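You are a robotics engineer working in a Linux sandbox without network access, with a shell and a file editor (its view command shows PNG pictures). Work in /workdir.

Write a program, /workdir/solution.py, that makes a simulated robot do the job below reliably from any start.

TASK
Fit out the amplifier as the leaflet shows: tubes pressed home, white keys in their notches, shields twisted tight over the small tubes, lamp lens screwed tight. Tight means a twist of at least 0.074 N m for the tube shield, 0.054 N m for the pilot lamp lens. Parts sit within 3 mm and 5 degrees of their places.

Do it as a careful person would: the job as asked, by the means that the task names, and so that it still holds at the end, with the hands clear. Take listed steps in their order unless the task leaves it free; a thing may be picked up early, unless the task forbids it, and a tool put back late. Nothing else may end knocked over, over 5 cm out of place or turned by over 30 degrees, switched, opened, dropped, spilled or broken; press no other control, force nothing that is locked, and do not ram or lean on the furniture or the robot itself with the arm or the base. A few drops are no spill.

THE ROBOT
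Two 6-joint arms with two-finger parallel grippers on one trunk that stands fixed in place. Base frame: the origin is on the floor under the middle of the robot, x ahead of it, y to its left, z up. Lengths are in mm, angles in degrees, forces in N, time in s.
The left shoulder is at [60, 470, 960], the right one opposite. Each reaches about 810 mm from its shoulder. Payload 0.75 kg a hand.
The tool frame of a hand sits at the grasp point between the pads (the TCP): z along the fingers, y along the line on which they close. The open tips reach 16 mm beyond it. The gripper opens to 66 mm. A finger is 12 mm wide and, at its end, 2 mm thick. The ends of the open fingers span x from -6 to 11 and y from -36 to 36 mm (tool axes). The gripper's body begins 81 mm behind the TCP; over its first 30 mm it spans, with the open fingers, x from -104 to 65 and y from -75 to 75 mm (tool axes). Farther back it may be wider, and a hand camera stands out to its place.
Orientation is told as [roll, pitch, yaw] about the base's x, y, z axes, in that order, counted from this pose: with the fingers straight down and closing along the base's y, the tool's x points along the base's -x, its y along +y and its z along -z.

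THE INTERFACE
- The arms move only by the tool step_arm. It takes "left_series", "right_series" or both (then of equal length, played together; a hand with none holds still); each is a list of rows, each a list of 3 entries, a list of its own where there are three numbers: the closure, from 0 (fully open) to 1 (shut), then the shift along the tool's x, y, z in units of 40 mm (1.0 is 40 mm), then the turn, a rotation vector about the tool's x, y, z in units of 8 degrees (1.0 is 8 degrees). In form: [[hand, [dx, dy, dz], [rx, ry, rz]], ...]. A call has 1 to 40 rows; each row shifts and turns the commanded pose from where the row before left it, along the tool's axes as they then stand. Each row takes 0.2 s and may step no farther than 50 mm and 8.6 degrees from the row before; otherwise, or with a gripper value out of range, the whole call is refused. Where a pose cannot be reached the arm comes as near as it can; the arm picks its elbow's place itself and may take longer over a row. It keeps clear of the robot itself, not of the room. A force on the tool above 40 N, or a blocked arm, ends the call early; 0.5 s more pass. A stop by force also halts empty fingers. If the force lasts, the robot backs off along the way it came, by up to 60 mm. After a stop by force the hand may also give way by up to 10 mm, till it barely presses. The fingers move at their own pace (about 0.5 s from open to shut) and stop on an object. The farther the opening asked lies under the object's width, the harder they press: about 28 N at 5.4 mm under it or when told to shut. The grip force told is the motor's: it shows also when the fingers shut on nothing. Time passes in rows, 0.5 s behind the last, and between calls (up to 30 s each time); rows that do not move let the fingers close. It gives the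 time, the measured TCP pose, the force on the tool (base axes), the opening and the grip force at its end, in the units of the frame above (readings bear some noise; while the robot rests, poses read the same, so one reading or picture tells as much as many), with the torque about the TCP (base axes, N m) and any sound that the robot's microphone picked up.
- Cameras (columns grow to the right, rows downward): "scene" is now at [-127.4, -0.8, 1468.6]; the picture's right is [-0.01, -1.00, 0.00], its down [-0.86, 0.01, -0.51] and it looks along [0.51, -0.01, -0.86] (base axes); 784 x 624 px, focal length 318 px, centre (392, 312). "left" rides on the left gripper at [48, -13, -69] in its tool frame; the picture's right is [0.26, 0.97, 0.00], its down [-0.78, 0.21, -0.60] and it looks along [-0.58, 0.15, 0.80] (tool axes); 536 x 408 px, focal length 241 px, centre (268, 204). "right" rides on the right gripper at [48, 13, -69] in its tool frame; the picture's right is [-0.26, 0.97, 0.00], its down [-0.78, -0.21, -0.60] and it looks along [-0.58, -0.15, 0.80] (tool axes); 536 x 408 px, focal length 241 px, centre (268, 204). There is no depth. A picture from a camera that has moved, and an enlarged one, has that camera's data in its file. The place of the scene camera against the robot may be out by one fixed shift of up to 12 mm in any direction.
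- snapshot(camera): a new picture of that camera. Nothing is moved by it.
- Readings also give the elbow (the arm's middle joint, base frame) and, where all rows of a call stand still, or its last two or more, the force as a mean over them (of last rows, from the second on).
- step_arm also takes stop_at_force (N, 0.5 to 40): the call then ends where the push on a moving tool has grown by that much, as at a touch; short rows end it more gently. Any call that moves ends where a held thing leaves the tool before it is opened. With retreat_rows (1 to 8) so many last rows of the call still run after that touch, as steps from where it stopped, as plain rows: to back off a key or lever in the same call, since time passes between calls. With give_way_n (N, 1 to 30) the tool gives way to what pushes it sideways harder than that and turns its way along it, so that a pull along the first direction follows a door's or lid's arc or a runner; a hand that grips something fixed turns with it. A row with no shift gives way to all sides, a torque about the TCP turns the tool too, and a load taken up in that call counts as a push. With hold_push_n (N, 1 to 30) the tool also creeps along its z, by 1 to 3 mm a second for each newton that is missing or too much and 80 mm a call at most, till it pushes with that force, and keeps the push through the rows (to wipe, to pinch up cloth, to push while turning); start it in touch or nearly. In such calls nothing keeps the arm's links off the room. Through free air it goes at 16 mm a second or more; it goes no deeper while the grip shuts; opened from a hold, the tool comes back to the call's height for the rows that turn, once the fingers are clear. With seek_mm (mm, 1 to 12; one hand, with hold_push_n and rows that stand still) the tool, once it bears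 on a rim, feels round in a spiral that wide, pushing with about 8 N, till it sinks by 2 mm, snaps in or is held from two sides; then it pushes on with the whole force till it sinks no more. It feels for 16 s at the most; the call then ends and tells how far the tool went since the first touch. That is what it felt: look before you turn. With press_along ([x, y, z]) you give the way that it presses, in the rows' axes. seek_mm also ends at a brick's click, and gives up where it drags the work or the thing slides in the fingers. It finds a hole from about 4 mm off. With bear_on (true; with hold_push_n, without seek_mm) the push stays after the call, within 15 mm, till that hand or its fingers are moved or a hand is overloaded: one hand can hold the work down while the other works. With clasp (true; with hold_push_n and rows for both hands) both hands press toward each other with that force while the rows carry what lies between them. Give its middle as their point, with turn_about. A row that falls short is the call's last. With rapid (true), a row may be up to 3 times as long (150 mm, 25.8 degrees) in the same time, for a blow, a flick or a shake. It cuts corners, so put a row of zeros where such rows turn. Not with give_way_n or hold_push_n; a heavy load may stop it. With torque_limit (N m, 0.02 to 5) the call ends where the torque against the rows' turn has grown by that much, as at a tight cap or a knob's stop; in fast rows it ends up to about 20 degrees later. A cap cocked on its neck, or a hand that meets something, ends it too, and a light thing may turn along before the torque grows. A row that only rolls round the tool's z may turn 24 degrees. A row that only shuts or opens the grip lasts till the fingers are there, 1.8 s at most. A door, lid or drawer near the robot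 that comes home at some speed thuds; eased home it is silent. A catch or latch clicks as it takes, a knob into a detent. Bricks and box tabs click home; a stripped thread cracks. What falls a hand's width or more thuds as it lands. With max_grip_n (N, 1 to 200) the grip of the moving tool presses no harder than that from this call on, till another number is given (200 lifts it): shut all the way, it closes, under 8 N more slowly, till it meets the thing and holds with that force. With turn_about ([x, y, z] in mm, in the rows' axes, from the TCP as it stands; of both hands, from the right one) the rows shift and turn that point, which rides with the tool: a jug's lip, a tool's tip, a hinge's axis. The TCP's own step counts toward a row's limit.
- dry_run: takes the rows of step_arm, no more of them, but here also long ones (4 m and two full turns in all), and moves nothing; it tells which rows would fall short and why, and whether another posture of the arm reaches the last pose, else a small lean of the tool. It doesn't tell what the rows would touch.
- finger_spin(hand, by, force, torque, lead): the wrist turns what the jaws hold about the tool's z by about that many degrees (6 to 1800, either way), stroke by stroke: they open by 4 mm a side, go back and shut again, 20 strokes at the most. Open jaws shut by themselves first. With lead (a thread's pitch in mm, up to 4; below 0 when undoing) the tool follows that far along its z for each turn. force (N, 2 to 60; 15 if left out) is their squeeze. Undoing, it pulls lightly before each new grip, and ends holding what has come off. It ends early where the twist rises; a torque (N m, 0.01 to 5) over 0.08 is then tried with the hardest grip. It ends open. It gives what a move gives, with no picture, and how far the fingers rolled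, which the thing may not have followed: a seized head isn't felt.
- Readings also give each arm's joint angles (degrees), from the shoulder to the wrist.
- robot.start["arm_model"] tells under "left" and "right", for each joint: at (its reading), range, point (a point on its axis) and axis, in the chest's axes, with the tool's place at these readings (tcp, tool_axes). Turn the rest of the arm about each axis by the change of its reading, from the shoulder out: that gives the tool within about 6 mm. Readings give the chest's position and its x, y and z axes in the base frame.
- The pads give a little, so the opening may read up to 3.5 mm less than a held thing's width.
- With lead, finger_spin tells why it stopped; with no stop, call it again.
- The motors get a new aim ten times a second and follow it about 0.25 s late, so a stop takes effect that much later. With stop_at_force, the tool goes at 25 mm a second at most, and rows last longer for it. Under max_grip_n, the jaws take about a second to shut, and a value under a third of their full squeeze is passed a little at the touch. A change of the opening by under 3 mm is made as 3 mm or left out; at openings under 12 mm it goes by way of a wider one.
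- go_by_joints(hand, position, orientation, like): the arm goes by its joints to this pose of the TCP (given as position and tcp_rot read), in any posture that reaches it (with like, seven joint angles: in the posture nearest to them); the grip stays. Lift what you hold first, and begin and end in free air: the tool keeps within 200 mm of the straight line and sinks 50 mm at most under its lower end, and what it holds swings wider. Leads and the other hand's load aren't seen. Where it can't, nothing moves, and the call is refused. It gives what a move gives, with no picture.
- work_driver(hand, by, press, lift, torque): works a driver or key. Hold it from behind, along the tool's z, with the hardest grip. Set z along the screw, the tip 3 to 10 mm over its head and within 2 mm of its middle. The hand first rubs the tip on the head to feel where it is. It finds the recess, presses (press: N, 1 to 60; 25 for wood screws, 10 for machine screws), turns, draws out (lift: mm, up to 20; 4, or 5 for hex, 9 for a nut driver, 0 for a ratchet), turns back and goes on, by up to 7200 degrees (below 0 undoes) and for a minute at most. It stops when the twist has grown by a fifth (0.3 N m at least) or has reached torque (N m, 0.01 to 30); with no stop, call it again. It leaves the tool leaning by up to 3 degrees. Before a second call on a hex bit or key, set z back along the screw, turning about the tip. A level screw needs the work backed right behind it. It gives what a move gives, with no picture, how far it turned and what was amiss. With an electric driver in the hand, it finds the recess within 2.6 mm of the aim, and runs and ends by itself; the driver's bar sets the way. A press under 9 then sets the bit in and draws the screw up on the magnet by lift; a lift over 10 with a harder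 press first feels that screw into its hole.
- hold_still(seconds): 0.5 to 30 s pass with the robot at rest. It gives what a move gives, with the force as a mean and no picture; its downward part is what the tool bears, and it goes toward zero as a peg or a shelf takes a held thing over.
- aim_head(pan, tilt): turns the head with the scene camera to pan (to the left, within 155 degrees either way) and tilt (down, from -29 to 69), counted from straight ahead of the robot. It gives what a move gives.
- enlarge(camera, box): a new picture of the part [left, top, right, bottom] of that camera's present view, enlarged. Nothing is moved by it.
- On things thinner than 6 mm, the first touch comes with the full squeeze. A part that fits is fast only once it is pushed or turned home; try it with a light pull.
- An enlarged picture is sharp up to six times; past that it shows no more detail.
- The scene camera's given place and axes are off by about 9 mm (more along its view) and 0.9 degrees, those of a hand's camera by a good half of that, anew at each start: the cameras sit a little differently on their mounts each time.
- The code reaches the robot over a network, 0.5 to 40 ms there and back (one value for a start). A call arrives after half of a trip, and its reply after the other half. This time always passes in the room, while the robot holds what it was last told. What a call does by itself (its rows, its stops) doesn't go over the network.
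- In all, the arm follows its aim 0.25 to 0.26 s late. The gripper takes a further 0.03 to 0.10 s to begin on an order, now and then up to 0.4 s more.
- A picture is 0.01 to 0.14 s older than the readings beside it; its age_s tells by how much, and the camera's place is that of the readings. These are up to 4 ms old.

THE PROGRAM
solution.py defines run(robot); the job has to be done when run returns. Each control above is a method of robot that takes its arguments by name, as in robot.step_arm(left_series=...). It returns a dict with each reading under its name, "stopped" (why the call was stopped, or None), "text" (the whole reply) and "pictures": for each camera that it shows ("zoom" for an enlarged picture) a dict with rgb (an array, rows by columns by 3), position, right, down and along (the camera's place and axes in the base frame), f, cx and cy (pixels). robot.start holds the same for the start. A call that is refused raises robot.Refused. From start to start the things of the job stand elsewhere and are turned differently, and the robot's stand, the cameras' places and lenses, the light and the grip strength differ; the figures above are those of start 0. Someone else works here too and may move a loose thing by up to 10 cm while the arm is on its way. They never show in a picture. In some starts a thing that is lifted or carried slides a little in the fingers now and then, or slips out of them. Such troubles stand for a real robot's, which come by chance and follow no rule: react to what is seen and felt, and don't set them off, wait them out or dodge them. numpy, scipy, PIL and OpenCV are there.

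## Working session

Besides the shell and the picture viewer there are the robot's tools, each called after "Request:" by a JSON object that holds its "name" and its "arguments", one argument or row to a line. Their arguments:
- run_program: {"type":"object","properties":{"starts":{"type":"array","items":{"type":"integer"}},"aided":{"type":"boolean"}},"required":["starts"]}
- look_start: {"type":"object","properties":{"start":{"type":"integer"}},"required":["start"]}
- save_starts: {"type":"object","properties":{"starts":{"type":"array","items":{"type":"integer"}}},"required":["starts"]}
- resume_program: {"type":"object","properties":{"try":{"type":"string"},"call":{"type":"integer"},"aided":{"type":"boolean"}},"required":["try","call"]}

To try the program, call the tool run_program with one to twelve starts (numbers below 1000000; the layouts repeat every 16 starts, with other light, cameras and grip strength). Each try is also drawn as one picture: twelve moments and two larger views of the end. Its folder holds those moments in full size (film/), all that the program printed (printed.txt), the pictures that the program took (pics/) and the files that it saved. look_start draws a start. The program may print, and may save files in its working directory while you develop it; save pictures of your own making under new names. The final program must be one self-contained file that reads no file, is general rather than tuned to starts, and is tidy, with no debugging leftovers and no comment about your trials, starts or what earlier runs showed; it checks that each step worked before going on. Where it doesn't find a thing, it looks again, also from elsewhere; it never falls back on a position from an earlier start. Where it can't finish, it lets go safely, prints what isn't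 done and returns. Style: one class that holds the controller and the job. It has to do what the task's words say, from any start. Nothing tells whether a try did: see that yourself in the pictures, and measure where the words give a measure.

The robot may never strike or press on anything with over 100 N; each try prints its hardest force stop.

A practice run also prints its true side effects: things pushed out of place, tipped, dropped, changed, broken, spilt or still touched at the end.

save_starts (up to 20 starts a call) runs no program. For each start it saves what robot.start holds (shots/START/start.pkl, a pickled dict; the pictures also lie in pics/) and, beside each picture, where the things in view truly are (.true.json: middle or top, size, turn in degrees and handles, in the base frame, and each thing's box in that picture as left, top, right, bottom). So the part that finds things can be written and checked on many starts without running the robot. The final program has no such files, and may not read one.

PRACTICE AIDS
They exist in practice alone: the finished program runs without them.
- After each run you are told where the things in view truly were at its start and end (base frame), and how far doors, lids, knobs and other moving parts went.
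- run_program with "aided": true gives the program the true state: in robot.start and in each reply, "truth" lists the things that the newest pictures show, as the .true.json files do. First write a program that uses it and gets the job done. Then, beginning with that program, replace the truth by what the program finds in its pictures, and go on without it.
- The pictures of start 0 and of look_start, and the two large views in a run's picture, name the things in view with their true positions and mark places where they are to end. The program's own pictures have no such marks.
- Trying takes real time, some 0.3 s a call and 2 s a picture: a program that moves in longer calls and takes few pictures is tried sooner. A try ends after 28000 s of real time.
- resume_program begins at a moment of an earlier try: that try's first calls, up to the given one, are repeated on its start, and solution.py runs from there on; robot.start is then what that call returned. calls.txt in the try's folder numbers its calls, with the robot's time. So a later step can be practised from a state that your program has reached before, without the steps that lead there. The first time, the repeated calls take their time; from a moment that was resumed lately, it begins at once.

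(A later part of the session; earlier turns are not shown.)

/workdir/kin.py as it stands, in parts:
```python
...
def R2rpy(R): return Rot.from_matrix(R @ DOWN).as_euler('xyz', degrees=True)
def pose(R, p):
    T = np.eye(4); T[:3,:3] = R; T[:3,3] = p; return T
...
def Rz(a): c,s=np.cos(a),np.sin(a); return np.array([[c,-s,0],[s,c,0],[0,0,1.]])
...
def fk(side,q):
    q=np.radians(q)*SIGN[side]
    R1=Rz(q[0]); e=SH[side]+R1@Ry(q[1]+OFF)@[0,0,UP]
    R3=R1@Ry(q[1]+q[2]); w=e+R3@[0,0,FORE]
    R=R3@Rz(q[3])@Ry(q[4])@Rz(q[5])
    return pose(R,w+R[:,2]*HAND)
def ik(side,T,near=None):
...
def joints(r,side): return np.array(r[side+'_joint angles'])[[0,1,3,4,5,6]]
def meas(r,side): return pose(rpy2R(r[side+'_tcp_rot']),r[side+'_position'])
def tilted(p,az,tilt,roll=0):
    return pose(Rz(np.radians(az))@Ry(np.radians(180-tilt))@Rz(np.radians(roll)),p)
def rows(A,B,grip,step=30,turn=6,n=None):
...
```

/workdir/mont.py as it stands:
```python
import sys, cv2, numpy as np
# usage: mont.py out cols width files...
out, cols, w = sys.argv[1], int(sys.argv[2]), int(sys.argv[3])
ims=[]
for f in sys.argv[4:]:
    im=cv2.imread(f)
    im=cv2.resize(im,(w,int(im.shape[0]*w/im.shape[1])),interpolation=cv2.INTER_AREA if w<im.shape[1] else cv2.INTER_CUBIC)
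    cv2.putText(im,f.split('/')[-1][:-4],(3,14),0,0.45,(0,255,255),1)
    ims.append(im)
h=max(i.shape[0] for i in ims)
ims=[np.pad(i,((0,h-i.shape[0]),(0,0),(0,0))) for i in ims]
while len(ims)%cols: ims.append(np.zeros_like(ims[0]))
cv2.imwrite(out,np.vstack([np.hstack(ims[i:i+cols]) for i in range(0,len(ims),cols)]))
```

```bash
cd /workdir; cut -c1-200 runs/003_start0/printed.txt | head -42; ls runs/003_start0/pics | wc -l
```

```text
go 3.8 real 3.4 [] dp [-1.  -0.2 -2.5] dq [ 0.14  0.2  -0.06  0.48  0.38 -0.46] F [0.9, -0.3, 2.3] [0.12, 0.08, -0.01] None
hold 6.4 real 1.7 [] dp [-1.5  0.5 -3.9] dq [ 0.15  0.26  0.13  1.14  0.24 -0.99] F [0.4, -1.3, 2.9] [0.1, 0.1, 0.01] None
zero 7.1 real 0.7 [] dp [-1.6  0.6 -4.1] dq [ 0.15  0.27  0.17  1.19  0.19 -1.04] F [0.1, -0.6, 1.2] [0.11, 0.08, 0.01] None
t: 7.1
left_position: [448.4, 100.6, 895.9]
left_tcp_rot: [0.0, -54.4, -44.9]
left_wrist_force: [0.1, -0.6, 1.2]
left_mean force: [0.4, -0.8, 1.78]
left_wrist_torque: [0.11, 0.08, 0.01]
left_width: 66.0
left_gripper_force: 0.0
left_joint angles: [43.0, 20.0, 0.0, 114.2, -10.3, -8.7, 9.0]
left_elbow: [175.9, 362.0, 1221.1]
right_position: [301.6, -602.2, 1043.1]
right_tcp_rot: [0.7, 1.2, 0.1]
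right_wrist_force: [2.9, -2.2, 1.5]
right_mean force: [3.5, -1.88, 0.62]
right_wrist_torque: [-0.03, -0.08, 0.04]
right_width: 66.0
right_gripper_force: 0.0
right_joint angles: [-28.7, -14.8, 0.0, 109.1, 0.0, 87.1, -28.8]
right_elbow: [43.0, -461.0, 1265.0]
left joints allow a turn about the tool's z of: [190.0, -170.0]
chest position: [0.1, 0.1, 960.0]
chest axes: [[1.0, 0.0, 0.0], [0.0, 1.0, 0.0], [0.0, 0.0, 1.0]]
head pan, tilt: [-0.7, 59.7]
zero 7.8 real 0.5 [] dp [-1.7  0.7 -4.3] dq [ 0.15  0.27  0.21  1.24  0.15 -1.1 ] F [0.0, -0.6, 2.7] [0.09, 0.07, -0.03] None
(0, 0, 20) 8.6 real 0.6 [] dp [ -4.8   4.4 -26. ] dq [ 0.16  2.21  0.88  4.44 -0.08 -4.17] F [0.4, 0.4, -3.3] [-0.11, -0.08, -0.02] None
(0, 0, 2) 9.4 real 0.5 [] dp [ -4.8   4.2 -26.7] dq [ 0.19  2.31  0.89  5.5  -0.17 -5.27] F [0.3, 0.6, -4.0] [-0.12, -0.03, 0.0] None
(0, 0, 2) 10.1 real 0.5 [] dp [ -4.8   4.2 -26.9] dq [ 0.14  2.32  0.92  4.49 -0.23 -4.3 ] F [-0.3, -0.2, -3.8] [-0.13, -0.07, -0.01] None
(0, 0, -2) 10.8 real 0.5 [] dp [ -4.6   4.1 -24.1] dq [ 0.14  2.01  0.8   3.43  0.09 -3.3 ] F [-0.3, 0.1, -2.3] [0.03, 0.05, 0.05] None
(0, 0, -2) 11.5 real 0.5 [] dp [ -4.3   3.9 -21.6] dq [ 0.17  1.75  0.67  3.51  0.39 -3.28] F [0.1, 0.8, -1.6] [0.16, 0.07, 0.04] None
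(0, 0, -2) 12.3 real 0.7 [] dp [ -3.7   3.1 -18.6] dq [ 0.11  1.53  0.48  0.97  0.44 -0.9 ] F [-0.6, 0.7, -1.2] [0.15, 0.06, 0.03] None
(0, 0, -2) 13.0 real 0.5 [] dp [ -3.3   2.4 -15.2] dq [ 0.15  1.24  0.46  1.84  0.27 -1.79] F [0.7, 0.0, 0.6] [0.13, 0.11, -0.01] None
(0, 0, -2) 13.7 real 0.5 [] dp [ -2.7   1.8 -12.3] dq [ 0.14  1.01  0.37  1.66  0.16 -1.55] F [2.1, -1.5, 0.4] [0.15, 0.08, -0.03] None
(0, 0, -2) 14.4 real 0.5 [] dp [-2.1  1.4 -9.3] dq [ 0.13  0.74  0.2   1.18  0.4  -1.13] F [-0.1, 0.2, 1.1] [0.15, 0.07, 0.03] None
(0, 0, -20) 15.2 real 0.5 [] dp [-1.2  0.7 -1.2] dq [ 0.13 -0.08  0.08  0.96  0.53 -0.99] F [0.0, -0.1, 2.6] [0.09, 0.08, 0.02] None
(20, 20, 0) 16.0 real 0.6 [] dp [-3.3  2.2 -5.4] dq [ 0.17  0.09  0.61  1.23  0.33 -1.06] F [-1.8, -0.7, 1.7] [0.11, 0.09, 0.09] None
(1, 1, 0) 16.7 real 0.5 [] dp [-3.6  1.9 -5.4] dq [ 0.21  0.09  0.62  1.17  0.32 -1.15] F [-2.7, 1.4, 1.2] [0.1, 0.09, 0.08] None
(1, 1, 0) 17.4 real 0.8 [] dp [-3.8  1.9 -6.2] dq [ 0.23  0.16  0.63  1.21  0.35 -1.19] F [-3.7, 2.9, 1.5] [0.12, 0.1, 0.1] None
(-2, -2, 0) 18.2 real 0.6 [] dp [-1.6  3.5 -5.9] dq [-0.11  0.22  0.51  0.61  0.24 -0.56] F [-1.1, 2.4, 1.3] [0.1, -0.01, 0.0] None
(-2, -2, 0) 18.9 real 0.6 [] dp [-1.1  3.4 -5.3] dq [-0.09  0.21  0.45  1.23  0.25 -1.14] F [-0.2, 0.0, 1.9] [0.09, 0.02, -0.01] None
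6
```

```bash
cd /workdir; cat > solution.py <<'EOF'
import numpy as np, os, sys, time, pickle
sys.path.insert(0,'/workdir')
from kin import *
np.set_printoptions(precision=2,suppress=True,linewidth=200)
def run(robot):
    log=[]
    Q={'left':np.array([30,30,70,20,35,10.]),'right':np.array([10,5,95,-20,60,10.])}
    C={h:fk(h,Q[h]) for h in Q}
    for h in Q:
        r = robot.go_by_joints(hand=h, position=C[h][:3,3].tolist(), orientation=R2rpy(C[h][:3,:3]).tolist())
    def rep(tag,r):
        log.append((tag,{h:Q[h].copy() for h in Q},{k:v for k,v in r.items() if k!='pictures'}))
    rep('go',r)
    def mv(d,n=1):
        ser={}
        for h in Q:
            R=[]
            for i in range(n):
                Q[h]=Q[h]+np.array(d)/n; B=fk(h,Q[h]); R+=rows(C[h],B,0,n=1); C[h]=B
            ser[h+'_series']=R
        r=robot.step_arm(**ser); rep('mv',r)
    def hold(s): rep('hold',robot.hold_still(seconds=s))
    v=np.array([1,-1,1,1,1,1.])
    for s in (1,-1):
        mv(s*4*v,3)
        for t in (0.5,0.5,1,2,4,8): hold(t)
    for s in (1,-1):
        for k in range(16): mv(s*0.3*v)
    for s in (1,-1,1,-1):
        mv(s*4*v,10)
        mv(-s*0.7*v); hold(1); hold(3)
    pickle.dump(log,open('log.pkl','wb'))
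EOF
cat > showlog.py <<'EOF'
import pickle,sys
from kin import *
np.set_printoptions(precision=2,suppress=True,linewidth=200,floatmode='fixed',sign=' ')
def jac(h,q):
    T=fk(h,q); J=np.zeros((6,6))
    for i in range(6):
        d=np.zeros(6); d[i]=0.01; B=fk(h,q+d)
        J[:3,i]=(B[:3,3]-T[:3,3])/np.radians(.01)/1000; J[3:,i]=Rot.from_matrix(B[:3,:3]@T[:3,:3].T).as_rotvec()/np.radians(.01)
    return J
if __name__=='__main__':
  log=pickle.load(open(sys.argv[1]+'/log.pkl','rb')); h=sys.argv[2]
  q0=log[0][1][h]
  for tag,Q,r in log:
    q=ik(h,meas(r,h),joints(r,h)); tau=jac(h,q).T@np.r_[r[h+'_wrist_force'],r[h+'_wrist_torque']]
    print('%4s %5.1f %5.1f'%(tag,r['t'],(Q[h]-q0)[0]),'err',Q[h]-q,'tau',tau,r['stopped'] or '')
EOF
```

```text
(no output)
```

Request:
{"name": "run_program", "arguments": {
  "starts": [0]
}}

```text
start 0: the program ran to its end; ended at 102 s after 64 calls; force stops 0; side effects: none; picture: runs/004_start0/film.png
truly, at the start (base frame, mm): amplifier chassis middle [520.0, -65.0, 801.0], turned -90.0 degrees; power tube middle [529.0, 350.0, 793.0], turned -44.0 degrees; power tube middle [537.0, 284.0, 793.0], turned -139.0 degrees; rectifier tube middle [430.0, 400.0, 755.0], turned 128.0 degrees; small glass tube middle [427.0, 336.0, 750.0], turned 78.0 degrees; small glass tube middle [366.0, 184.0, 751.0], turned -176.0 degrees; small glass tube middle [435.0, 248.0, 750.0], turned 168.0 degrees; tube shield middle [584.0, -271.0, 757.0], turned -18.0 degrees; tube shield middle [420.0, -572.0, 754.0], turned 67.0 degrees; tube shield middle [557.0, -393.0, 763.0], turned -175.0 degrees; pilot lamp lens middle [586.0, -309.0, 749.0], turned 128.0 degrees; tube holder middle [510.0, 279.0, 749.0],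 turned -84.0 degrees; yellow plug middle [621.0, -516.0, 751.0], turned 0.0 degrees; yellow plug middle [661.0, -516.0, 751.0], turned 0.0 degrees
truly, at the end (base frame, mm): amplifier chassis middle [520.0, -65.0, 801.0], turned -90.0 degrees; power tube middle [529.0, 350.0, 793.0], turned -44.0 degrees; power tube middle [537.0, 284.0, 793.0], turned -139.0 degrees; rectifier tube middle [430.0, 400.0, 755.0], turned 128.0 degrees; small glass tube middle [427.0, 336.0, 750.0], turned 78.0 degrees; small glass tube middle [366.0, 184.0, 751.0], turned -176.0 degrees; small glass tube middle [435.0, 248.0, 750.0], turned 168.0 degrees; tube shield middle [584.0, -271.0, 757.0], turned -18.0 degrees; tube shield middle [420.0, -572.0, 754.0], turned 67.0 degrees; tube shield middle [557.0, -393.0, 763.0], turned -175.0 degrees; pilot lamp lens middle [586.0, -309.0, 749.0], turned 128.0 degrees; shield board middle [505.0, -355.0, 744.0], turned -90.0 degrees; yellow plug middle [621.0, -516.0, 751.0], turned 0.0 degrees; red patch lead middle [642.0, 280.0, 748.0]; yellow patch lead middle [641.0, -410.0, 748.0]; amplifier leaflet middle [771.0, -61.0, 873.0], turned -89.0 degrees
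```

```bash
cd /workdir; python3 showlog.py runs/004_start0 left; python3 showlog.py runs/004_start0 right | head -16
```

```text
  go   3.6   0.0 err [-0.15 -0.31 -0.05  0.58 -0.43 -0.56] tau [ 0.32 -1.01 -0.75  0.09 -0.14 -0.03] 
  mv   4.8   4.0 err [ 0.28 -2.57 -0.30  0.12  0.41  0.39] tau [-0.70  0.18 -1.80  0.01 -1.41 -0.02] 
hold   5.8   4.0 err [ 0.30 -2.44 -0.47 -0.07  0.24  0.51] tau [-1.24 -0.06 -1.92 -0.12 -1.47 -0.06] 
hold   6.8   4.0 err [ 0.28 -2.38 -0.54 -0.06  0.27  0.49] tau [-0.40  0.15 -1.45 -0.02 -1.11 -0.05] 
hold   8.3   4.0 err [ 0.26 -2.33 -0.63 -0.06  0.31  0.49] tau [-0.31  0.42 -1.31 -0.01 -1.09 -0.05] 
hold  10.8   4.0 err [ 0.24 -2.23 -0.71 -0.04  0.30  0.46] tau [-0.42  0.95 -0.68 -0.07 -0.82 -0.04] 
hold  15.4   4.0 err [ 0.23 -2.11 -0.79 -0.17  0.29  0.54] tau [-0.53  0.30 -0.99 -0.05 -0.84 -0.04] 
hold  23.9   4.0 err [ 0.18 -1.88 -0.90 -0.21  0.22  0.51] tau [-0.05  0.92 -0.46 -0.07 -0.57 -0.07] 
  mv  25.0   0.0 err [-0.15 -0.06 -1.16 -0.03 -0.49 -0.37] tau [ 0.30  0.87  2.11 -0.09  1.30  0.01] 
hold  26.0   0.0 err [-0.10 -0.22 -0.96 -0.05 -0.47 -0.27] tau [ 0.44  0.35  1.64 -0.02  1.15  0.01] 
hold  27.0   0.0 err [-0.08 -0.22 -0.95 -0.04 -0.39 -0.22] tau [ 0.74  0.19  1.66  0.04  1.18  0.04] 
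hold  28.6   0.0 err [-0.08 -0.28 -0.82 -0.01 -0.47 -0.25] tau [ 0.05  0.06  1.19 -0.03  0.85  0.04] 
hold  31.1   0.0 err [-0.09 -0.32 -0.75  0.16 -0.38 -0.42] tau [ 0.45 -0.06  0.71  0.10  0.59  0.07] 
hold  35.6   0.0 err [-0.08 -0.32 -0.76  0.17 -0.29 -0.36] tau [ 0.07 -0.24  0.39  0.06  0.35  0.05] 
hold  44.1   0.0 err [ 0.01 -0.49 -0.56  0.08 -0.34 -0.24] tau [ 0.55 -0.10  0.41  0.09  0.38  0.01] 
  mv  44.8   0.3 err [ 0.17 -0.79 -0.69  0.16  0.34 -0.01] tau [-0.74 -0.57 -0.81 -0.09 -0.38 -0.03] 
  mv  45.5   0.6 err [ 0.26 -1.09 -0.43 -0.03  0.31  0.42] tau [-0.09 -0.39 -0.66 -0.00 -0.46 -0.04] 
  mv  46.4   0.9 err [ 0.04 -1.42 -0.32  0.26  0.33 -0.16] tau [-0.53 -0.72 -1.41 -0.02 -0.89 -0.04] 
  mv  47.1   1.2 err [ 0.03 -1.66 -0.27  0.47  0.43 -0.28] tau [-0.13 -0.85 -1.91  0.17 -1.15  0.04] 
  mv  48.0   1.5 err [ 0.08 -2.02  0.12  0.52  0.04 -0.40] tau [-0.05 -0.28 -1.05 -0.00 -0.71 -0.07] 
  mv  48.8   1.8 err [ 0.25 -2.24  0.05  0.05 -0.01 -0.01] tau [ 0.27  0.14 -0.94  0.10 -0.71  0.00] 
  mv  49.5   2.1 err [ 0.26 -2.53 -0.07 -0.19  0.20  0.49] tau [ 0.11  0.55 -1.50  0.11 -1.22 -0.02] 
  mv  50.2   2.4 err [ 0.12 -2.82  0.00  0.30  0.25 -0.14] tau [-1.32  0.81 -1.33 -0.10 -1.33  0.02] 
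  mv  50.9   2.7 err [ 0.23 -2.81 -0.03 -0.05  0.02  0.16] tau [-0.10  0.00 -1.84  0.12 -1.34 -0.01] 
  mv  51.6   3.0 err [ 0.03 -2.72 -0.24  0.32  0.36 -0.03] tau [-1.12  0.53 -1.49 -0.13 -1.27 -0.06] 
  mv  52.4   3.3 err [ 0.01 -2.89 -0.02  0.69  0.10 -0.47] tau [-0.45  1.01 -0.36 -0.11 -0.64 -0.03] 
  mv  53.3   3.6 err [ 0.02 -2.81  0.05  0.27  0.17  0.11] tau [-0.60  0.64 -1.30 -0.05 -1.15 -0.04] 
  mv  54.0   3.9 err [ 0.22 -2.95 -0.04 -0.01  0.14  0.19] tau [-0.34  0.44 -1.76  0.05 -1.35 -0.06] 
  mv  54.8   4.2 err [ 0.16 -2.87 -0.07  0.12  0.12  0.01] tau [-0.12  0.68 -1.04  0.03 -0.98 -0.04] 
  mv  55.7   4.5 err [ 0.13 -2.72 -0.30  0.17  0.20 -0.08] tau [-0.66  0.73 -0.73 -0.04 -0.84  0.02] 
  mv  56.4   4.8 err [ 0.12 -2.57 -0.39  0.28  0.35  0.02] tau [-0.70  0.10 -1.68 -0.05 -1.33 -0.04] 
  mv  57.1   4.5 err [-0.16 -2.26 -0.71 -0.13  0.00 -0.09] tau [ 0.06  1.17  0.91 -0.05  0.26  0.04] 
  mv  57.9   4.2 err [-0.06 -1.98 -0.90 -0.37 -0.34  0.35] tau [-0.17  1.36  1.07 -0.18  0.38 -0.01] 
  mv  58.6   3.9 err [-0.22 -1.63 -0.98 -0.05 -0.17 -0.04] tau [ 0.29  1.05  1.20 -0.02  0.63  0.03] 
  mv  59.5   3.6 err [-0.28 -1.36 -0.92  0.63 -0.14 -0.50] tau [ 0.17  0.66  1.08 -0.08  0.65 -0.02] 
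  mv  60.2   3.3 err [-0.29 -1.08 -0.69  0.46 -0.39 -0.49] tau [ 0.77  0.77  1.69  0.02  1.09  0.01] 
  mv  61.0   3.0 err [-0.38 -0.80 -0.70  0.63 -0.27 -0.82] tau [ 0.25  0.55  1.27 -0.01  0.84  0.05] 
  mv  61.9   2.7 err [-0.15 -0.49 -0.88 -0.09 -0.41  0.10] tau [ 0.08 -0.56  1.23 -0.03  1.07  0.04] 
  mv  62.6   2.4 err [-0.22 -0.18 -0.90  0.08 -0.47 -0.03] tau [ 0.05  0.35  1.79 -0.12  1.17  0.03] 
  mv  63.5   2.1 err [-0.13 -0.20 -0.76  0.09 -0.65 -0.43] tau [ 0.46 -0.27  1.34 -0.02  1.05  0.01] 
  mv  64.4   1.8 err [-0.18 -0.15 -0.93  0.18 -0.15 -0.14] tau [ 0.60 -0.22  0.93  0.07  0.83  0.02] 
  mv  65.1   1.5 err [-0.15 -0.24 -0.94 -0.08 -0.27 -0.25] tau [ 0.37  0.13  1.79 -0.05  1.29  0.03] 
  mv  65.8   1.2 err [-0.04 -0.20 -1.04 -0.51 -0.13  0.64] tau [ 0.69 -0.09  1.33  0.02  1.06 -0.01] 
  mv  66.7   0.9 err [-0.08 -0.47 -0.55  0.19 -0.34 -0.19] tau [-0.37  0.02  0.85 -0.07  0.62  0.05] 
  mv  67.5   0.6 err [-0.17 -0.42 -0.79  0.07 -0.37 -0.41] tau [ 0.54  0.18  1.72  0.02  1.25  0.05] 
  mv  68.2   0.3 err [-0.13 -0.35 -0.73 -0.07 -0.11 -0.28] tau [ 0.48 -0.92  0.46  0.11  0.67  0.04] 
  mv  68.9  -0.0 err [-0.10 -0.41 -0.53  0.06 -0.48 -0.37] tau [ 0.23  0.63  1.96 -0.06  1.12  0.05] 
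  mv  71.5   4.0 err [ 0.14 -2.79  0.05  0.34  0.19  0.29] tau [-0.66  0.55 -1.16 -0.08 -1.10 -0.04] 
  mv  72.2   3.3 err [-0.15 -2.00 -0.77 -0.41 -0.15 -0.13] tau [ 0.36  0.30 -0.18  0.16 -0.08  0.06] 
hold  73.7   3.3 err [-0.16 -2.00 -0.69 -0.33 -0.13 -0.15] tau [ 0.01  0.85  0.32 -0.01  0.07  0.03] 
hold  77.2   3.3 err [-0.07 -1.95 -0.46  0.04 -0.29  0.00] tau [ 0.55  1.29  0.93  0.01  0.27 -0.01] 
  mv  79.7  -0.7 err [-0.14 -0.11 -1.14 -0.44 -0.06  0.10] tau [ 0.22 -0.03  1.33  0.04  1.01  0.08] 
  mv  80.5  -0.0 err [ 0.13 -0.85 -0.47  0.40  0.28 -0.16] tau [-0.26  0.08 -0.06 -0.07 -0.16 -0.03] 
hold  82.0  -0.0 err [ 0.14 -0.87 -0.44  0.26  0.15 -0.02] tau [ 0.15 -0.29 -0.16 -0.04 -0.08 -0.05] 
hold  85.5  -0.0 err [ 0.11 -0.87 -0.47  0.42  0.10 -0.22] tau [-0.15 -0.49 -0.20 -0.07 -0.07 -0.06] 
  mv  88.0   4.0 err [ 0.17 -2.87  0.42  0.59 -0.19 -0.01] tau [-0.73  0.70 -1.35 -0.05 -1.28 -0.03] 
  mv  88.8   3.3 err [-0.07 -2.19 -0.21 -0.20 -0.31  0.05] tau [ 0.09  0.47 -0.48  0.09 -0.36  0.04] 
hold  90.3   3.3 err [-0.06 -2.15 -0.26 -0.22 -0.07  0.12] tau [-0.38  0.82 -0.42  0.06 -0.43  0.06] 
hold  93.8   3.3 err [-0.06 -2.03 -0.33 -0.07 -0.00 -0.02] tau [ 0.09  0.52 -0.51  0.09 -0.40  0.01] 
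  mv  96.3  -0.7 err [-0.13 -0.08 -1.27 -0.20 -0.08  0.07] tau [ 0.85 -0.10  1.56  0.05  1.18  0.02] 
  mv  97.0  -0.0 err [ 0.19 -0.86 -0.49  0.15  0.52  0.13] tau [-0.47 -0.68 -1.33 -0.04 -0.85 -0.05] 
hold  98.5  -0.0 err [ 0.15 -0.91 -0.54 -0.04  0.43  0.24] tau [ 0.16 -0.64 -0.96  0.04 -0.50 -0.05] 
hold 102.1  -0.0 err [ 0.10 -0.85 -0.75  0.09  0.49  0.07] tau [-1.01  0.05 -0.41 -0.20 -0.42 -0.05] 
  go   3.6   0.0 err [ 0.38 -0.11 -0.93 -0.52 -0.08  0.56] tau [-0.40  0.53  1.85  0.14  1.10  0.02] 
  mv   4.8   4.0 err [ 0.04 -2.27  0.41  0.52 -0.10  0.02] tau [ 0.13  0.20 -1.71 -0.22 -1.35 -0.02] 
hold   5.8   4.0 err [ 0.10 -2.04  0.09  0.19 -0.04  0.12] tau [ 0.04  0.04 -1.85 -0.23 -1.29  0.00] 
hold   6.8   4.0 err [ 0.08 -2.01  0.04  0.20 -0.02  0.09] tau [ 0.29  0.18 -1.40 -0.11 -1.03 -0.00] 
hold   8.3   4.0 err [ 0.07 -1.96 -0.03  0.20 -0.01  0.07] tau [ 0.41  0.35 -1.21 -0.06 -0.99 -0.06] 
hold  10.8   4.0 err [ 0.09 -1.92  0.02  0.16 -0.18  0.16] tau [ 0.54  0.06 -1.51 -0.01 -1.11 -0.01] 
hold  15.4   4.0 err [ 0.06 -1.76 -0.14  0.19 -0.09  0.10] tau [ 0.45  0.30 -0.89  0.01 -0.78 -0.06] 
hold  23.9   4.0 err [ 0.03 -1.60 -0.25  0.11 -0.03  0.09] tau [-0.08  0.59 -0.42 -0.12 -0.53 -0.01] 
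  mv  25.0   0.0 err [-0.11 -0.04 -1.11 -0.41 -0.14 -0.05] tau [-0.41  0.31  1.80  0.19  1.21  0.05] 
hold  26.0   0.0 err [-0.01 -0.11 -0.89 -0.49 -0.13  0.18] tau [ 0.09  0.66  2.19  0.40  1.24  0.02] 
hold  27.0   0.0 err [ 0.00 -0.10 -0.87 -0.48 -0.06  0.16] tau [ 0.22  0.30  1.74  0.38  1.08  0.03] 
hold  28.6   0.0 err [-0.06 -0.11 -0.86 -0.33 -0.00  0.01] tau [-0.31  0.13  1.53  0.15  1.04  0.01] 
hold  31.1   0.0 err [-0.03 -0.18 -0.69 -0.36 -0.09  0.08] tau [ 0.09  0.31  1.15  0.23  0.67  0.01] 
hold  35.6   0.0 err [ 0.03 -0.21 -0.59 -0.37 -0.03  0.13] tau [-0.02  0.27  0.93  0.14  0.52 -0.01] 
hold  44.1   0.0 err [ 0.07 -0.34 -0.45 -0.39 -0.04  0.17] tau [-0.09  0.16  0.56  0.08  0.35  0.02] 
  mv  44.8   0.3 err [ 0.21 -0.60 -0.19 -0.09 -0.07  0.42] tau [ 0.07  0.05 -0.03  0.02 -0.12  0.00] 
```

```bash
cd /workdir; cat >> kin.py <<'EOF'
def proj(p,X):
    X=np.asarray(X,float)-p['position']; z=X@p['along']
    return np.stack([p['cx']+p['f']*(X@p['right'])/z,p['cy']+p['f']*(X@p['down'])/z],-1)
def zoom(robot,cam,p,X,k):
    h,w=p['rgb'].shape[:2] if 'rgb' in p else (408,536)
    u,v=proj(p,X); u=np.clip(u,w/k/2,w-w/k/2); v=np.clip(v,h/k/2,h-h/k/2)
    return robot.enlarge(camera=cam,box=[float(u-w/k/2),float(v-h/k/2),float(u+w/k/2),float(v+h/k/2)])
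EOF
cat > solution.py <<'EOF'
import numpy as np, os, sys, time, pickle
sys.path.insert(0,'/workdir')
from kin import *
np.set_printoptions(precision=2,suppress=True,linewidth=200)
def run(robot):
    log=[]
    def go(h,T):
        r=robot.go_by_joints(hand=h, position=T[:3,3].tolist(), orientation=R2rpy(T[:3,:3]).tolist()); return r
    def keep(tag,r):
        log.append((tag,r)); print(len(log)-1,tag,r['t'],'real %.1f'%(time.time()-t0)); return r
    t0=time.time()
    go('left',tilted([300,600,1050],0,0))
    sc=robot.start['pictures']['scene']
    al=sc['along']; P=sc['position']+al*480
    # side view: tool y along the view, then tool x along the view
    z=-sc['right']; y=al; R=np.stack([np.cross(y,z),y,z],1)
    for k,RR in enumerate((R,R@Rz(np.pi/2),R@Rz(-np.pi/2))):
        try:
            r=go('right',pose(RR,P+z*70)); keep('grip%d'%k,zoom(robot,'scene',sc,P-z*30,3.2)); keep('tip%d'%k,zoom(robot,'scene',sc,P+z*40,6))
            if k==1:
                robot.step_arm(right_series=[[1,[0,0,0],[0,0,0]]]); keep('shut',zoom(robot,'scene',sc,P+z*40,6)); keep('shutown',robot.snapshot(camera='right'))
                robot.step_arm(right_series=[[0,[0,0,0],[0,0,0]]]); keep('openown',robot.snapshot(camera='right'))
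        except robot.Refused as e: print(e)
    go('right',tilted([300,-600,1050],0,0))
    ch=np.array([520,-65,790.])
    keep('scene',zoom(robot,'scene',sc,ch,6))
    for h,views in (('left',[([470,60,930],-45,20),([440,20,900],-30,45),([480,40,880],-70,50),([430,0,960],0,10)]),('right',[([470,-130,930],45,20),([440,-100,900],30,45),([500,-130,900],70,40),([430,-65,960],0,10)])):
        for p,az,tl in views:
            go(h,tilted(p,az,tl)); robot.hold_still(seconds=0.5)
            r=keep(h,robot.snapshot(camera=h))
            keep(h+'z',zoom(robot,h,r['pictures'][h],ch,2.2))
        go(h,tilted([300,600 if h=='left' else -600,1050],0,0))
    pickle.dump(log,open('log.pkl','wb'))
EOF
```

```text
(no output)
```

Request:
{"name": "run_program", "arguments": {
  "starts": [0]
}}

```text
start 0: the program crashed; ended at 6 s after 3 calls; force stops 0; side effects: none; picture: runs/005_start0/film.png
truly, at the start (base frame, mm): amplifier chassis middle [520.0, -65.0, 801.0], turned -90.0 degrees; power tube middle [529.0, 350.0, 793.0], turned -44.0 degrees; power tube middle [537.0, 284.0, 793.0], turned -139.0 degrees; rectifier tube middle [430.0, 400.0, 755.0], turned 128.0 degrees; small glass tube middle [427.0, 336.0, 750.0], turned 78.0 degrees; small glass tube middle [366.0, 184.0, 751.0], turned -176.0 degrees; small glass tube middle [435.0, 248.0, 750.0], turned 168.0 degrees; tube shield middle [584.0, -271.0, 757.0], turned -18.0 degrees; tube shield middle [420.0, -572.0, 754.0], turned 67.0 degrees; tube shield middle [557.0, -393.0, 763.0], turned -175.0 degrees; pilot lamp lens middle [586.0, -309.0, 749.0], turned 128.0 degrees; tube holder middle [510.0, 279.0, 749.0], turned -84.0 degrees; yellow plug middle [621.0, -516.0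, 751.0], turned 0.0 degrees; yellow plug middle [661.0, -516.0, 751.0], turned 0.0 degrees
truly, at the end (base frame, mm): amplifier chassis middle [520.0, -65.0, 801.0], turned -90.0 degrees; power tube middle [529.0, 350.0, 793.0], turned -44.0 degrees; power tube middle [537.0, 284.0, 793.0], turned -139.0 degrees; rectifier tube middle [430.0, 400.0, 755.0], turned 128.0 degrees; small glass tube middle [427.0, 336.0, 750.0], turned 78.0 degrees; small glass tube middle [366.0, 184.0, 751.0], turned -176.0 degrees; small glass tube middle [435.0, 248.0, 750.0], turned 168.0 degrees; tube shield middle [584.0, -271.0, 757.0], turned -18.0 degrees; tube shield middle [557.0, -393.0, 763.0], turned -175.0 degrees; pilot lamp lens middle [586.0, -309.0, 749.0], turned 128.0 degrees
Traceback (most recent call last):
  File "solution.py", line 19, in run
    r=go('right',pose(RR,P+z*70)); keep('grip%d'%k,zoom(robot,'scene',sc,P-z*30,3.2)); keep('tip%d'%k,zoom(robot,'scene',sc,P+z*40,6))
                                   ~~~~^^^^^^^^^^^^^^^^^^^^^^^^^^^^^^^^^^^^^^^^^^^^^^
  File "solution.py", line 10, in keep
    log.append((tag,r)); print(len(log)-1,tag,r['t'],'real %.1f'%(time.time()-t0)); return r
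                                              ~^^^^^
KeyError: 't'
```

```bash
cd /workdir; sed -i "s/tag,r\['t'\],'real/tag,r.get('t'),'real/" solution.py
```

```text
(no output)
```

Request:
{"name": "run_program", "arguments": {
  "starts": [0]
}}

```text
start 0: the program crashed; ended at 27 s after 30 calls; force stops 0; side effects: none; picture: runs/006_start0/film.png
truly, at the start (base frame, mm): amplifier chassis middle [520.0, -65.0, 801.0], turned -90.0 degrees; power tube middle [529.0, 350.0, 793.0], turned -44.0 degrees; power tube middle [537.0, 284.0, 793.0], turned -139.0 degrees; rectifier tube middle [430.0, 400.0, 755.0], turned 128.0 degrees; small glass tube middle [427.0, 336.0, 750.0], turned 78.0 degrees; small glass tube middle [366.0, 184.0, 751.0], turned -176.0 degrees; small glass tube middle [435.0, 248.0, 750.0], turned 168.0 degrees; tube shield middle [584.0, -271.0, 757.0], turned -18.0 degrees; tube shield middle [420.0, -572.0, 754.0], turned 67.0 degrees; tube shield middle [557.0, -393.0, 763.0], turned -175.0 degrees; pilot lamp lens middle [586.0, -309.0, 749.0], turned 128.0 degrees; tube holder middle [510.0, 279.0, 749.0], turned -84.0 degrees; yellow plug middle [621.0, -516.0, 751.0], turned 0.0 degrees; yellow plug middle [661.0, -516.0, 751.0], turned 0.0 degrees
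truly, at the end (base frame, mm): amplifier chassis middle [520.0, -65.0, 801.0], turned -90.0 degrees; power tube middle [529.0, 350.0, 793.0], turned -44.0 degrees; power tube middle [537.0, 284.0, 793.0], turned -139.0 degrees; rectifier tube middle [430.0, 400.0, 755.0], turned 128.0 degrees; small glass tube middle [427.0, 336.0, 750.0], turned 78.0 degrees; small glass tube middle [366.0, 184.0, 751.0], turned -176.0 degrees; small glass tube middle [435.0, 248.0, 750.0], turned 168.0 degrees; tube shield middle [584.0, -271.0, 757.0], turned -18.0 degrees; tube shield middle [420.0, -572.0, 754.0], turned 67.0 degrees; tube shield middle [557.0, -393.0, 763.0], turned -175.0 degrees; pilot lamp lens middle [586.0, -309.0, 749.0], turned 128.0 degrees; tube holder middle [510.0, 279.0, 749.0], turned -84.0 degrees; amplifier leaflet middle [771.0, -61.0, 873.0], turned -89.0 degrees; red patch lead middle [642.0, 280.0, 748.0]; grey cable mat middle [680.0, 305.0, 742.0], turned -90.0 degrees; shield board middle [505.0, -355.0, 744.0], turned -90.0 degrees
0 grip0 None real 4.3
1 tip0 None real 4.8
2 grip1 None real 6.2
3 tip1 None real 6.6
4 shut None real 7.6
5 shutown None real 8.0
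6 openown None real 8.8
7 grip2 None real 11.3
8 tip2 None real 11.7
9 scene None real 14.4
10 left None real 16.8
11 leftz None real 17.1
12 left None real 18.9
13 leftz None real 19.2
14 left None real 21.4
15 leftz None real 21.8
Traceback (most recent call last):
  File "solution.py", line 29, in run
    go(h,tilted(p,az,tl)); robot.hold_still(seconds=0.5)
    ~~^^^^^^^^^^^^^^^^^^^
  File "solution.py", line 8, in go
    r=robot.go_by_joints(hand=h, position=T[:3,3].tolist(), orientation=R2rpy(T[:3,:3]).tolist()); return r
Refused: it found no way there; nothing moved
```

```bash
cd /workdir; P=runs/006_start0/pics; ls $P/*.png | tr '\n' ' '; F=($(ls $P/*.png | grep -v 000_)); python3 mont.py tmp/m.png 3 520 ${F[@]:0:9}; python3 mont.py tmp/m2.png 3 520 ${F[@]:10:6}
```

```text
runs/006_start0/pics/000_left.png runs/006_start0/pics/000_right.png runs/006_start0/pics/000_scene.png runs/006_start0/pics/004_zoom.png runs/006_start0/pics/005_zoom.png runs/006_start0/pics/007_zoom.png runs/006_start0/pics/008_zoom.png runs/006_start0/pics/010_zoom.png runs/006_start0/pics/011_right.png runs/006_start0/pics/013_right.png runs/006_start0/pics/016_zoom.png runs/006_start0/pics/017_zoom.png runs/006_start0/pics/019_zoom.png runs/006_start0/pics/023_left.png runs/006_start0/pics/024_zoom.png runs/006_start0/pics/027_left.png runs/006_start0/pics/028_zoom.png runs/006_start0/pics/032_left.png runs/006_start0/pics/033_zoom.png 
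```

View /workdir/tmp/m.png

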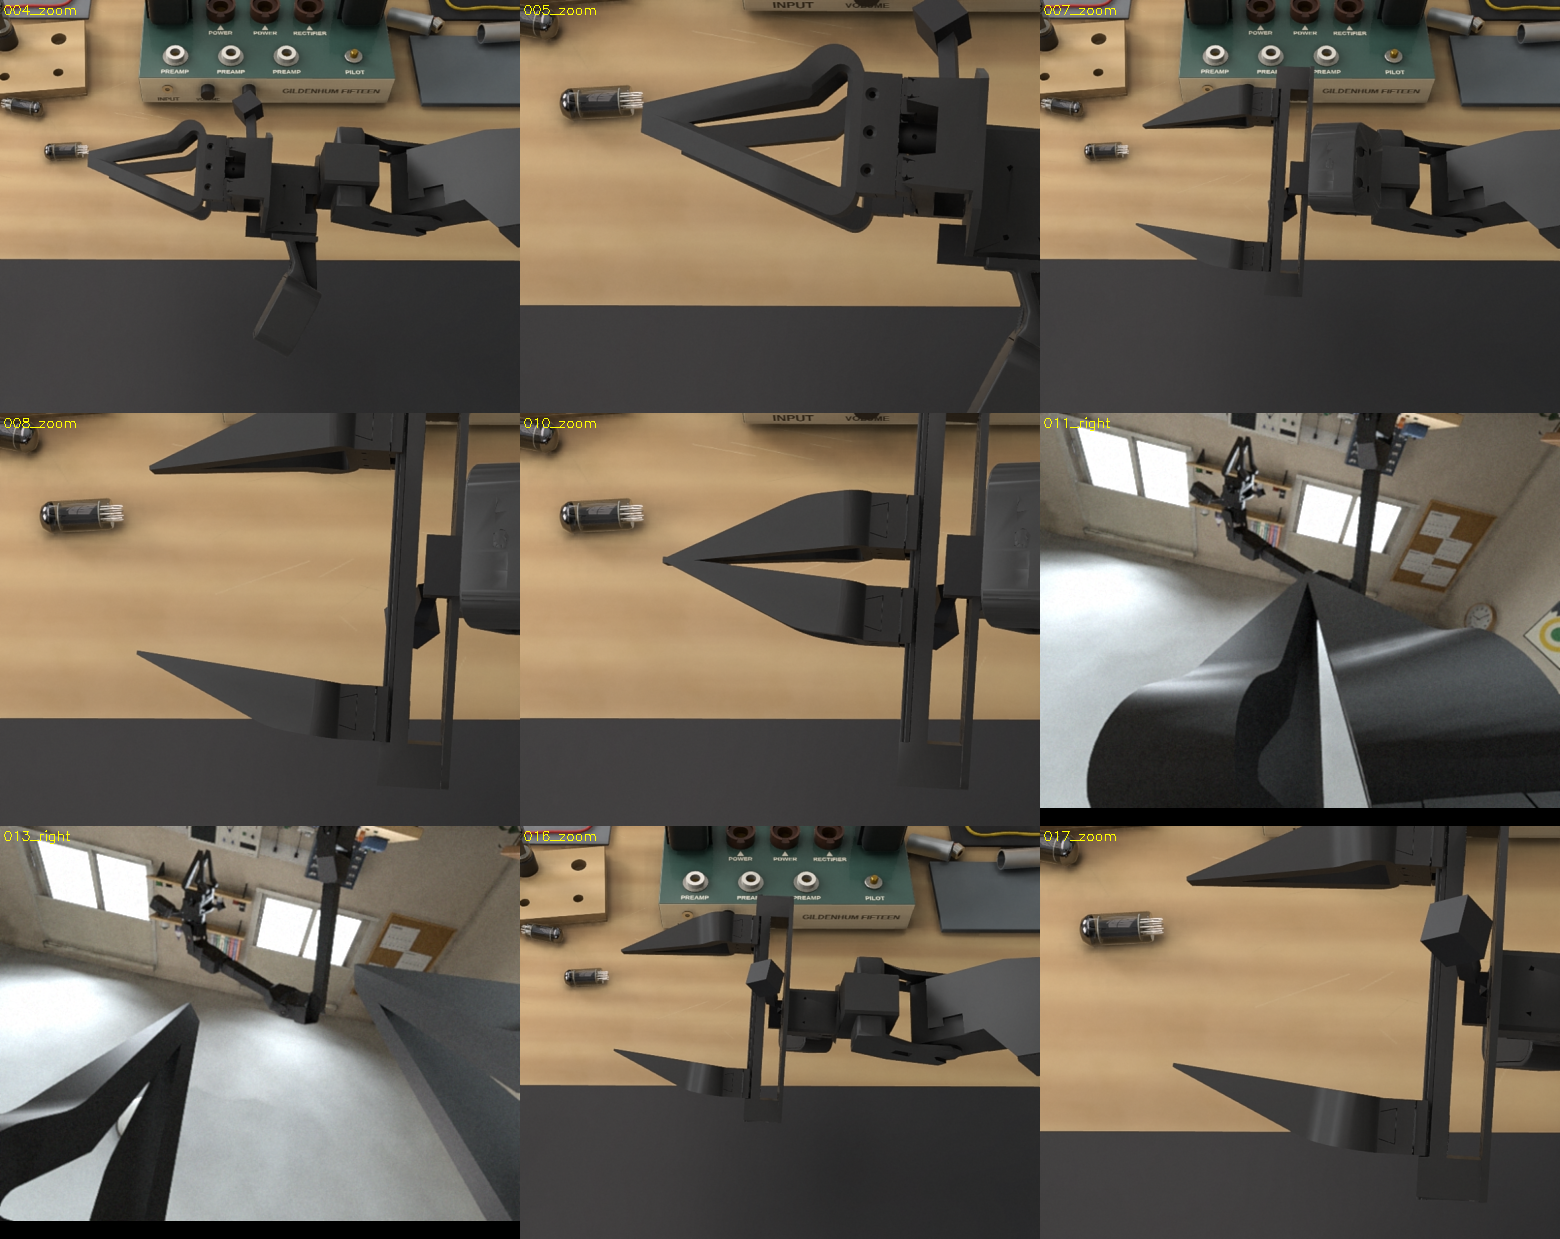

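View /workdir/tmp/m2.png

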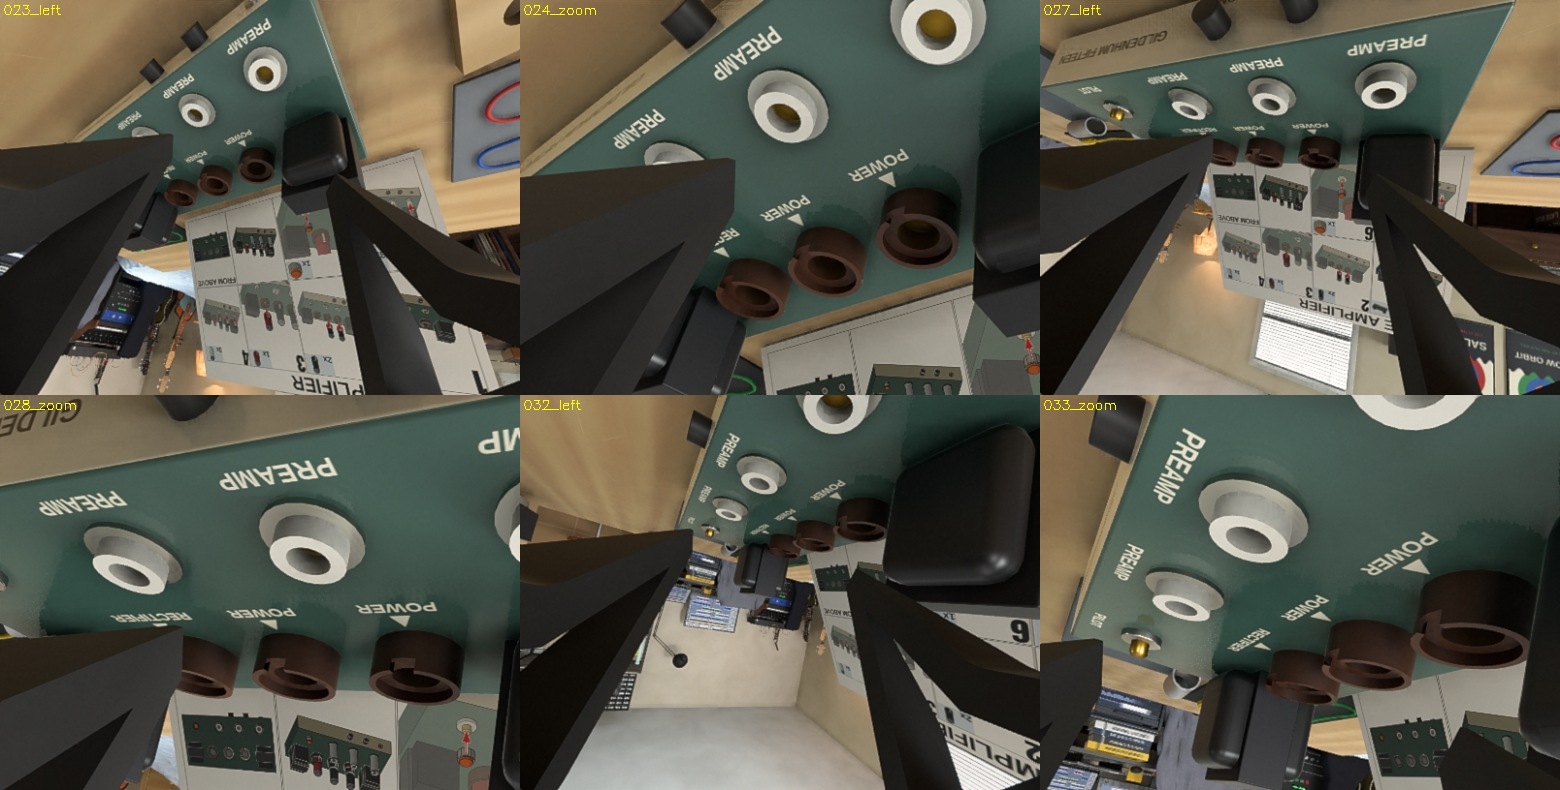

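```bash
cd /workdir; cat > dev.py <<'EOF'
import json, cv2, numpy as np
from kin import *
np.set_printoptions(precision=2,suppress=True,linewidth=200)
def load(path):
    p=json.load(open(path+'.json')); p={k:(np.array(v) if isinstance(v,list) else v) for k,v in p.items()}
    p['rgb']=cv2.imread(path+'.png')[...,::-1].copy(); return p
def ray(p,u,v):
    d=p['along']+p['right']*(u-p['cx'])/p['f']+p['down']*(v-p['cy'])/p['f']; return d/np.linalg.norm(d)
def onplane(p,u,v,z):
    d=ray(p,u,v); return p['position']+d*(z-p['position'][2])/d[2]
EOF
python3 -c "
from dev import *
p=load('runs/002_start0/pics/006_zoom')
for n,(u,v) in dict(bl=(39,478),br=(734,482)).items(): print(n,onplane(p,u,v,740))
for z in (780,785,790):
  print(z)
  for n,(u,v) in dict(tl=(31,410),tr=(757,412),rear=(380,155),p1=(133,350),p2=(290,351),p3=(448,351),pil=(639,349),t1=(261,261),t1b=(252,273),t2=(388,261),t3=(514,262)).items(): print(' ',n,onplane(p,u,v,z))
for z in (800,805):
  for n,(u,v) in dict(o1=(261,198),o2=(388,198),o3=(513,199),o1l=(219,198),p1=(133,339)).items(): print(' ',n,onplane(p,u,v,z))
"
```

```text
bl [467.78  96.13 740.  ]
br [ 461.47 -240.32  740.  ]
780
  tl [475.8   96.38 780.  ]
  tr [ 470.7  -243.72  780.  ]
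  rear [644.8  -74.86 780.  ]
  p1 [512.74  49.33 780.  ]
  p2 [511.24 -25.79 780.  ]
  p3 [ 510.38 -101.38  780.  ]
  pil [ 510.61 -192.9   780.  ]
  t1 [570.61 -12.72 780.  ]
  t1b [562.54  -8.18 780.  ]
  t2 [569.89 -75.46 780.  ]
  t3 [ 568.51 -137.64  780.  ]
785
  tl [471.42  95.67 785.  ]
  tr [ 466.36 -241.95  785.  ]
  rear [639.19 -74.33 785.  ]
  p1 [508.09  48.97 785.  ]
  p2 [506.61 -25.61 785.  ]
  p3 [ 505.75 -100.65  785.  ]
  pil [ 505.98 -191.5   785.  ]
  t1 [565.54 -12.63 785.  ]
  t1b [557.53  -8.13 785.  ]
  t2 [564.83 -74.91 785.  ]
  t3 [ 563.45 -136.65  785.  ]
790
  tl [467.04  94.97 790.  ]
  tr [ 462.02 -240.19  790.  ]
  rear [633.58 -73.79 790.  ]
  p1 [503.44  48.6  790.  ]
  p2 [501.97 -25.43 790.  ]
  p3 [501.12 -99.92 790.  ]
  pil [ 501.35 -190.11  790.  ]
  t1 [560.47 -12.55 790.  ]
  t1b [552.52  -8.07 790.  ]
  t2 [559.77 -74.37 790.  ]
  t3 [ 558.4  -135.66  790.  ]
  o1 [592.86 -12.95 800.  ]
  o2 [592.15 -75.29 800.  ]
  o3 [ 590.76 -136.59  800.  ]
  o1l [593.1    7.67 800.  ]
  p1 [500.98  48.01 800.  ]
  o1 [587.47 -12.86 805.  ]
  o2 [586.77 -74.73 805.  ]
  o3 [ 585.39 -135.57  805.  ]
  o1l [587.71   7.6  805.  ]
  p1 [496.28  47.64 805.  ]
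```

```bash
cd /workdir; cat > solution.py <<'EOF'
import numpy as np, os, sys, time, pickle
sys.path.insert(0,'/workdir')
from kin import *
np.set_printoptions(precision=2,suppress=True,linewidth=200)
def run(robot):
    log=[]; last={}
    def go(h,T):
        r=robot.go_by_joints(hand=h, position=T[:3,3].tolist(), orientation=R2rpy(T[:3,:3]).tolist()); return r
    def keep(tag,r):
        p=list(r['pictures'].values())[0]
        log.append((tag,p,{k:v for k,v in last.items() if k!='pictures'})); return p
    go('left',tilted([300,600,1050],0,0))
    go('right',tilted([300,-600,1050],0,0))
    ch=np.array([520,-65,790.])
    last=robot.aim_head(pan=0,tilt=48)
    sc=keep('scene',robot.snapshot(camera='scene'))
    keep('scene',zoom(robot,'scene',sc,ch,5))
    keep('holder',zoom(robot,'scene',sc,[480,290,760],6))
    keep('board',zoom(robot,'scene',sc,[520,-350,760],6))
    for h,views in (('left',[([470,60,930],-45,20),([440,20,900],-30,45),([480,40,880],-70,50),([430,0,960],-30,30),([520,30,900],-20,55),([520,-20,900],-55,55),([540,0,1000],-45,40)]),('right',[([470,-130,930],45,20),([440,-100,900],30,45),([500,-130,900],70,40),([430,-65,960],0,15),([540,-110,900],15,50),([540,-80,900],55,50),([470,-160,850],10,45)])):
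        for p,az,tl in views:
            try: go(h,tilted(p,az,tl))
            except robot.Refused: print('refused',h,p); continue
            last=robot.hold_still(seconds=0.5)
            pic=keep(h,robot.snapshot(camera=h))
            keep(h+'z',zoom(robot,h,pic,np.array(p)*[1,1,0]+[20,0,790],2))
        go(h,tilted([300,600 if h=='left' else -600,1050],0,0))
    for h,p,az,tl in (('left',[430,400,755],0,20),('left',[427,336,750],0,10),('left',[366,184,751],-30,0),('left',[537,284,800],-20,45),('right',[420,-572,754],0,10),('right',[586,-309,750],20,30),('right',[557,-393,763],10,20)):
        go(h,tilted(np.array(p)+[0,0,150],az,tl))
        T=tilted(p,az,tl); T[:3,3]-=T[:3,2]*60
        go(h,T); last=robot.hold_still(seconds=0.5)
        pic=keep('part',robot.snapshot(camera=h)); keep('partz',zoom(robot,h,pic,p,2.2))
        go(h,tilted(np.array(p)+[0,0,150],az,tl))
    pickle.dump(log,open('log.pkl','wb'))
EOF
```

```text
(no output)
```

Request:
{"name": "run_program", "arguments": {
  "starts": [0]
}}

```text
start 0: the program ran to its end; ended at 86 s after 107 calls; force stops 0; side effects: none; picture: runs/007_start0/film.png
truly, at the start (base frame, mm): amplifier chassis middle [520.0, -65.0, 801.0], turned -90.0 degrees; power tube middle [529.0, 350.0, 793.0], turned -44.0 degrees; power tube middle [537.0, 284.0, 793.0], turned -139.0 degrees; rectifier tube middle [430.0, 400.0, 755.0], turned 128.0 degrees; small glass tube middle [427.0, 336.0, 750.0], turned 78.0 degrees; small glass tube middle [366.0, 184.0, 751.0], turned -176.0 degrees; small glass tube middle [435.0, 248.0, 750.0], turned 168.0 degrees; tube shield middle [584.0, -271.0, 757.0], turned -18.0 degrees; tube shield middle [420.0, -572.0, 754.0], turned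 67.0 degrees; tube shield middle [557.0, -393.0, 763.0], turned -175.0 degrees; pilot lamp lens middle [586.0, -309.0, 749.0], turned 128.0 degrees; tube holder middle [510.0, 279.0, 749.0], turned -84.0 degrees; yellow plug middle [621.0, -516.0, 751.0], turned 0.0 degrees; yellow plug middle [661.0, -516.0, 751.0], turned 0.0 degrees
truly, at the end (base frame, mm): amplifier chassis middle [520.0, -65.0, 801.0], turned -90.0 degrees; power tube middle [529.0, 350.0, 793.0], turned -44.0 degrees; power tube middle [537.0, 284.0, 793.0], turned -139.0 degrees; rectifier tube middle [430.0, 400.0, 755.0], turned 128.0 degrees; small glass tube middle [427.0, 336.0, 750.0], turned 78.0 degrees; small glass tube middle [366.0, 184.0, 751.0], turned -176.0 degrees; small glass tube middle [435.0, 248.0, 750.0], turned 168.0 degrees; tube shield middle [584.0, -271.0, 757.0], turned -18.0 degrees; tube shield middle [420.0, -572.0, 754.0], turned 67.0 degrees; tube shield middle [557.0, -393.0, 763.0], turned -175.0 degrees; pilot lamp lens middle [586.0, -309.0, 749.0], turned 128.0 degrees; shield board middle [505.0, -355.0, 744.0], turned -90.0 degrees; yellow patch lead middle [641.0, -410.0, 748.0]; tube holder middle [510.0, 279.0, 749.0], turned -84.0 degrees; yellow plug middle [621.0, -516.0, 751.0], turned 0.0 degrees; black cable mat middle [680.0, -435.0, 742.0], turned -90.0 degrees
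```

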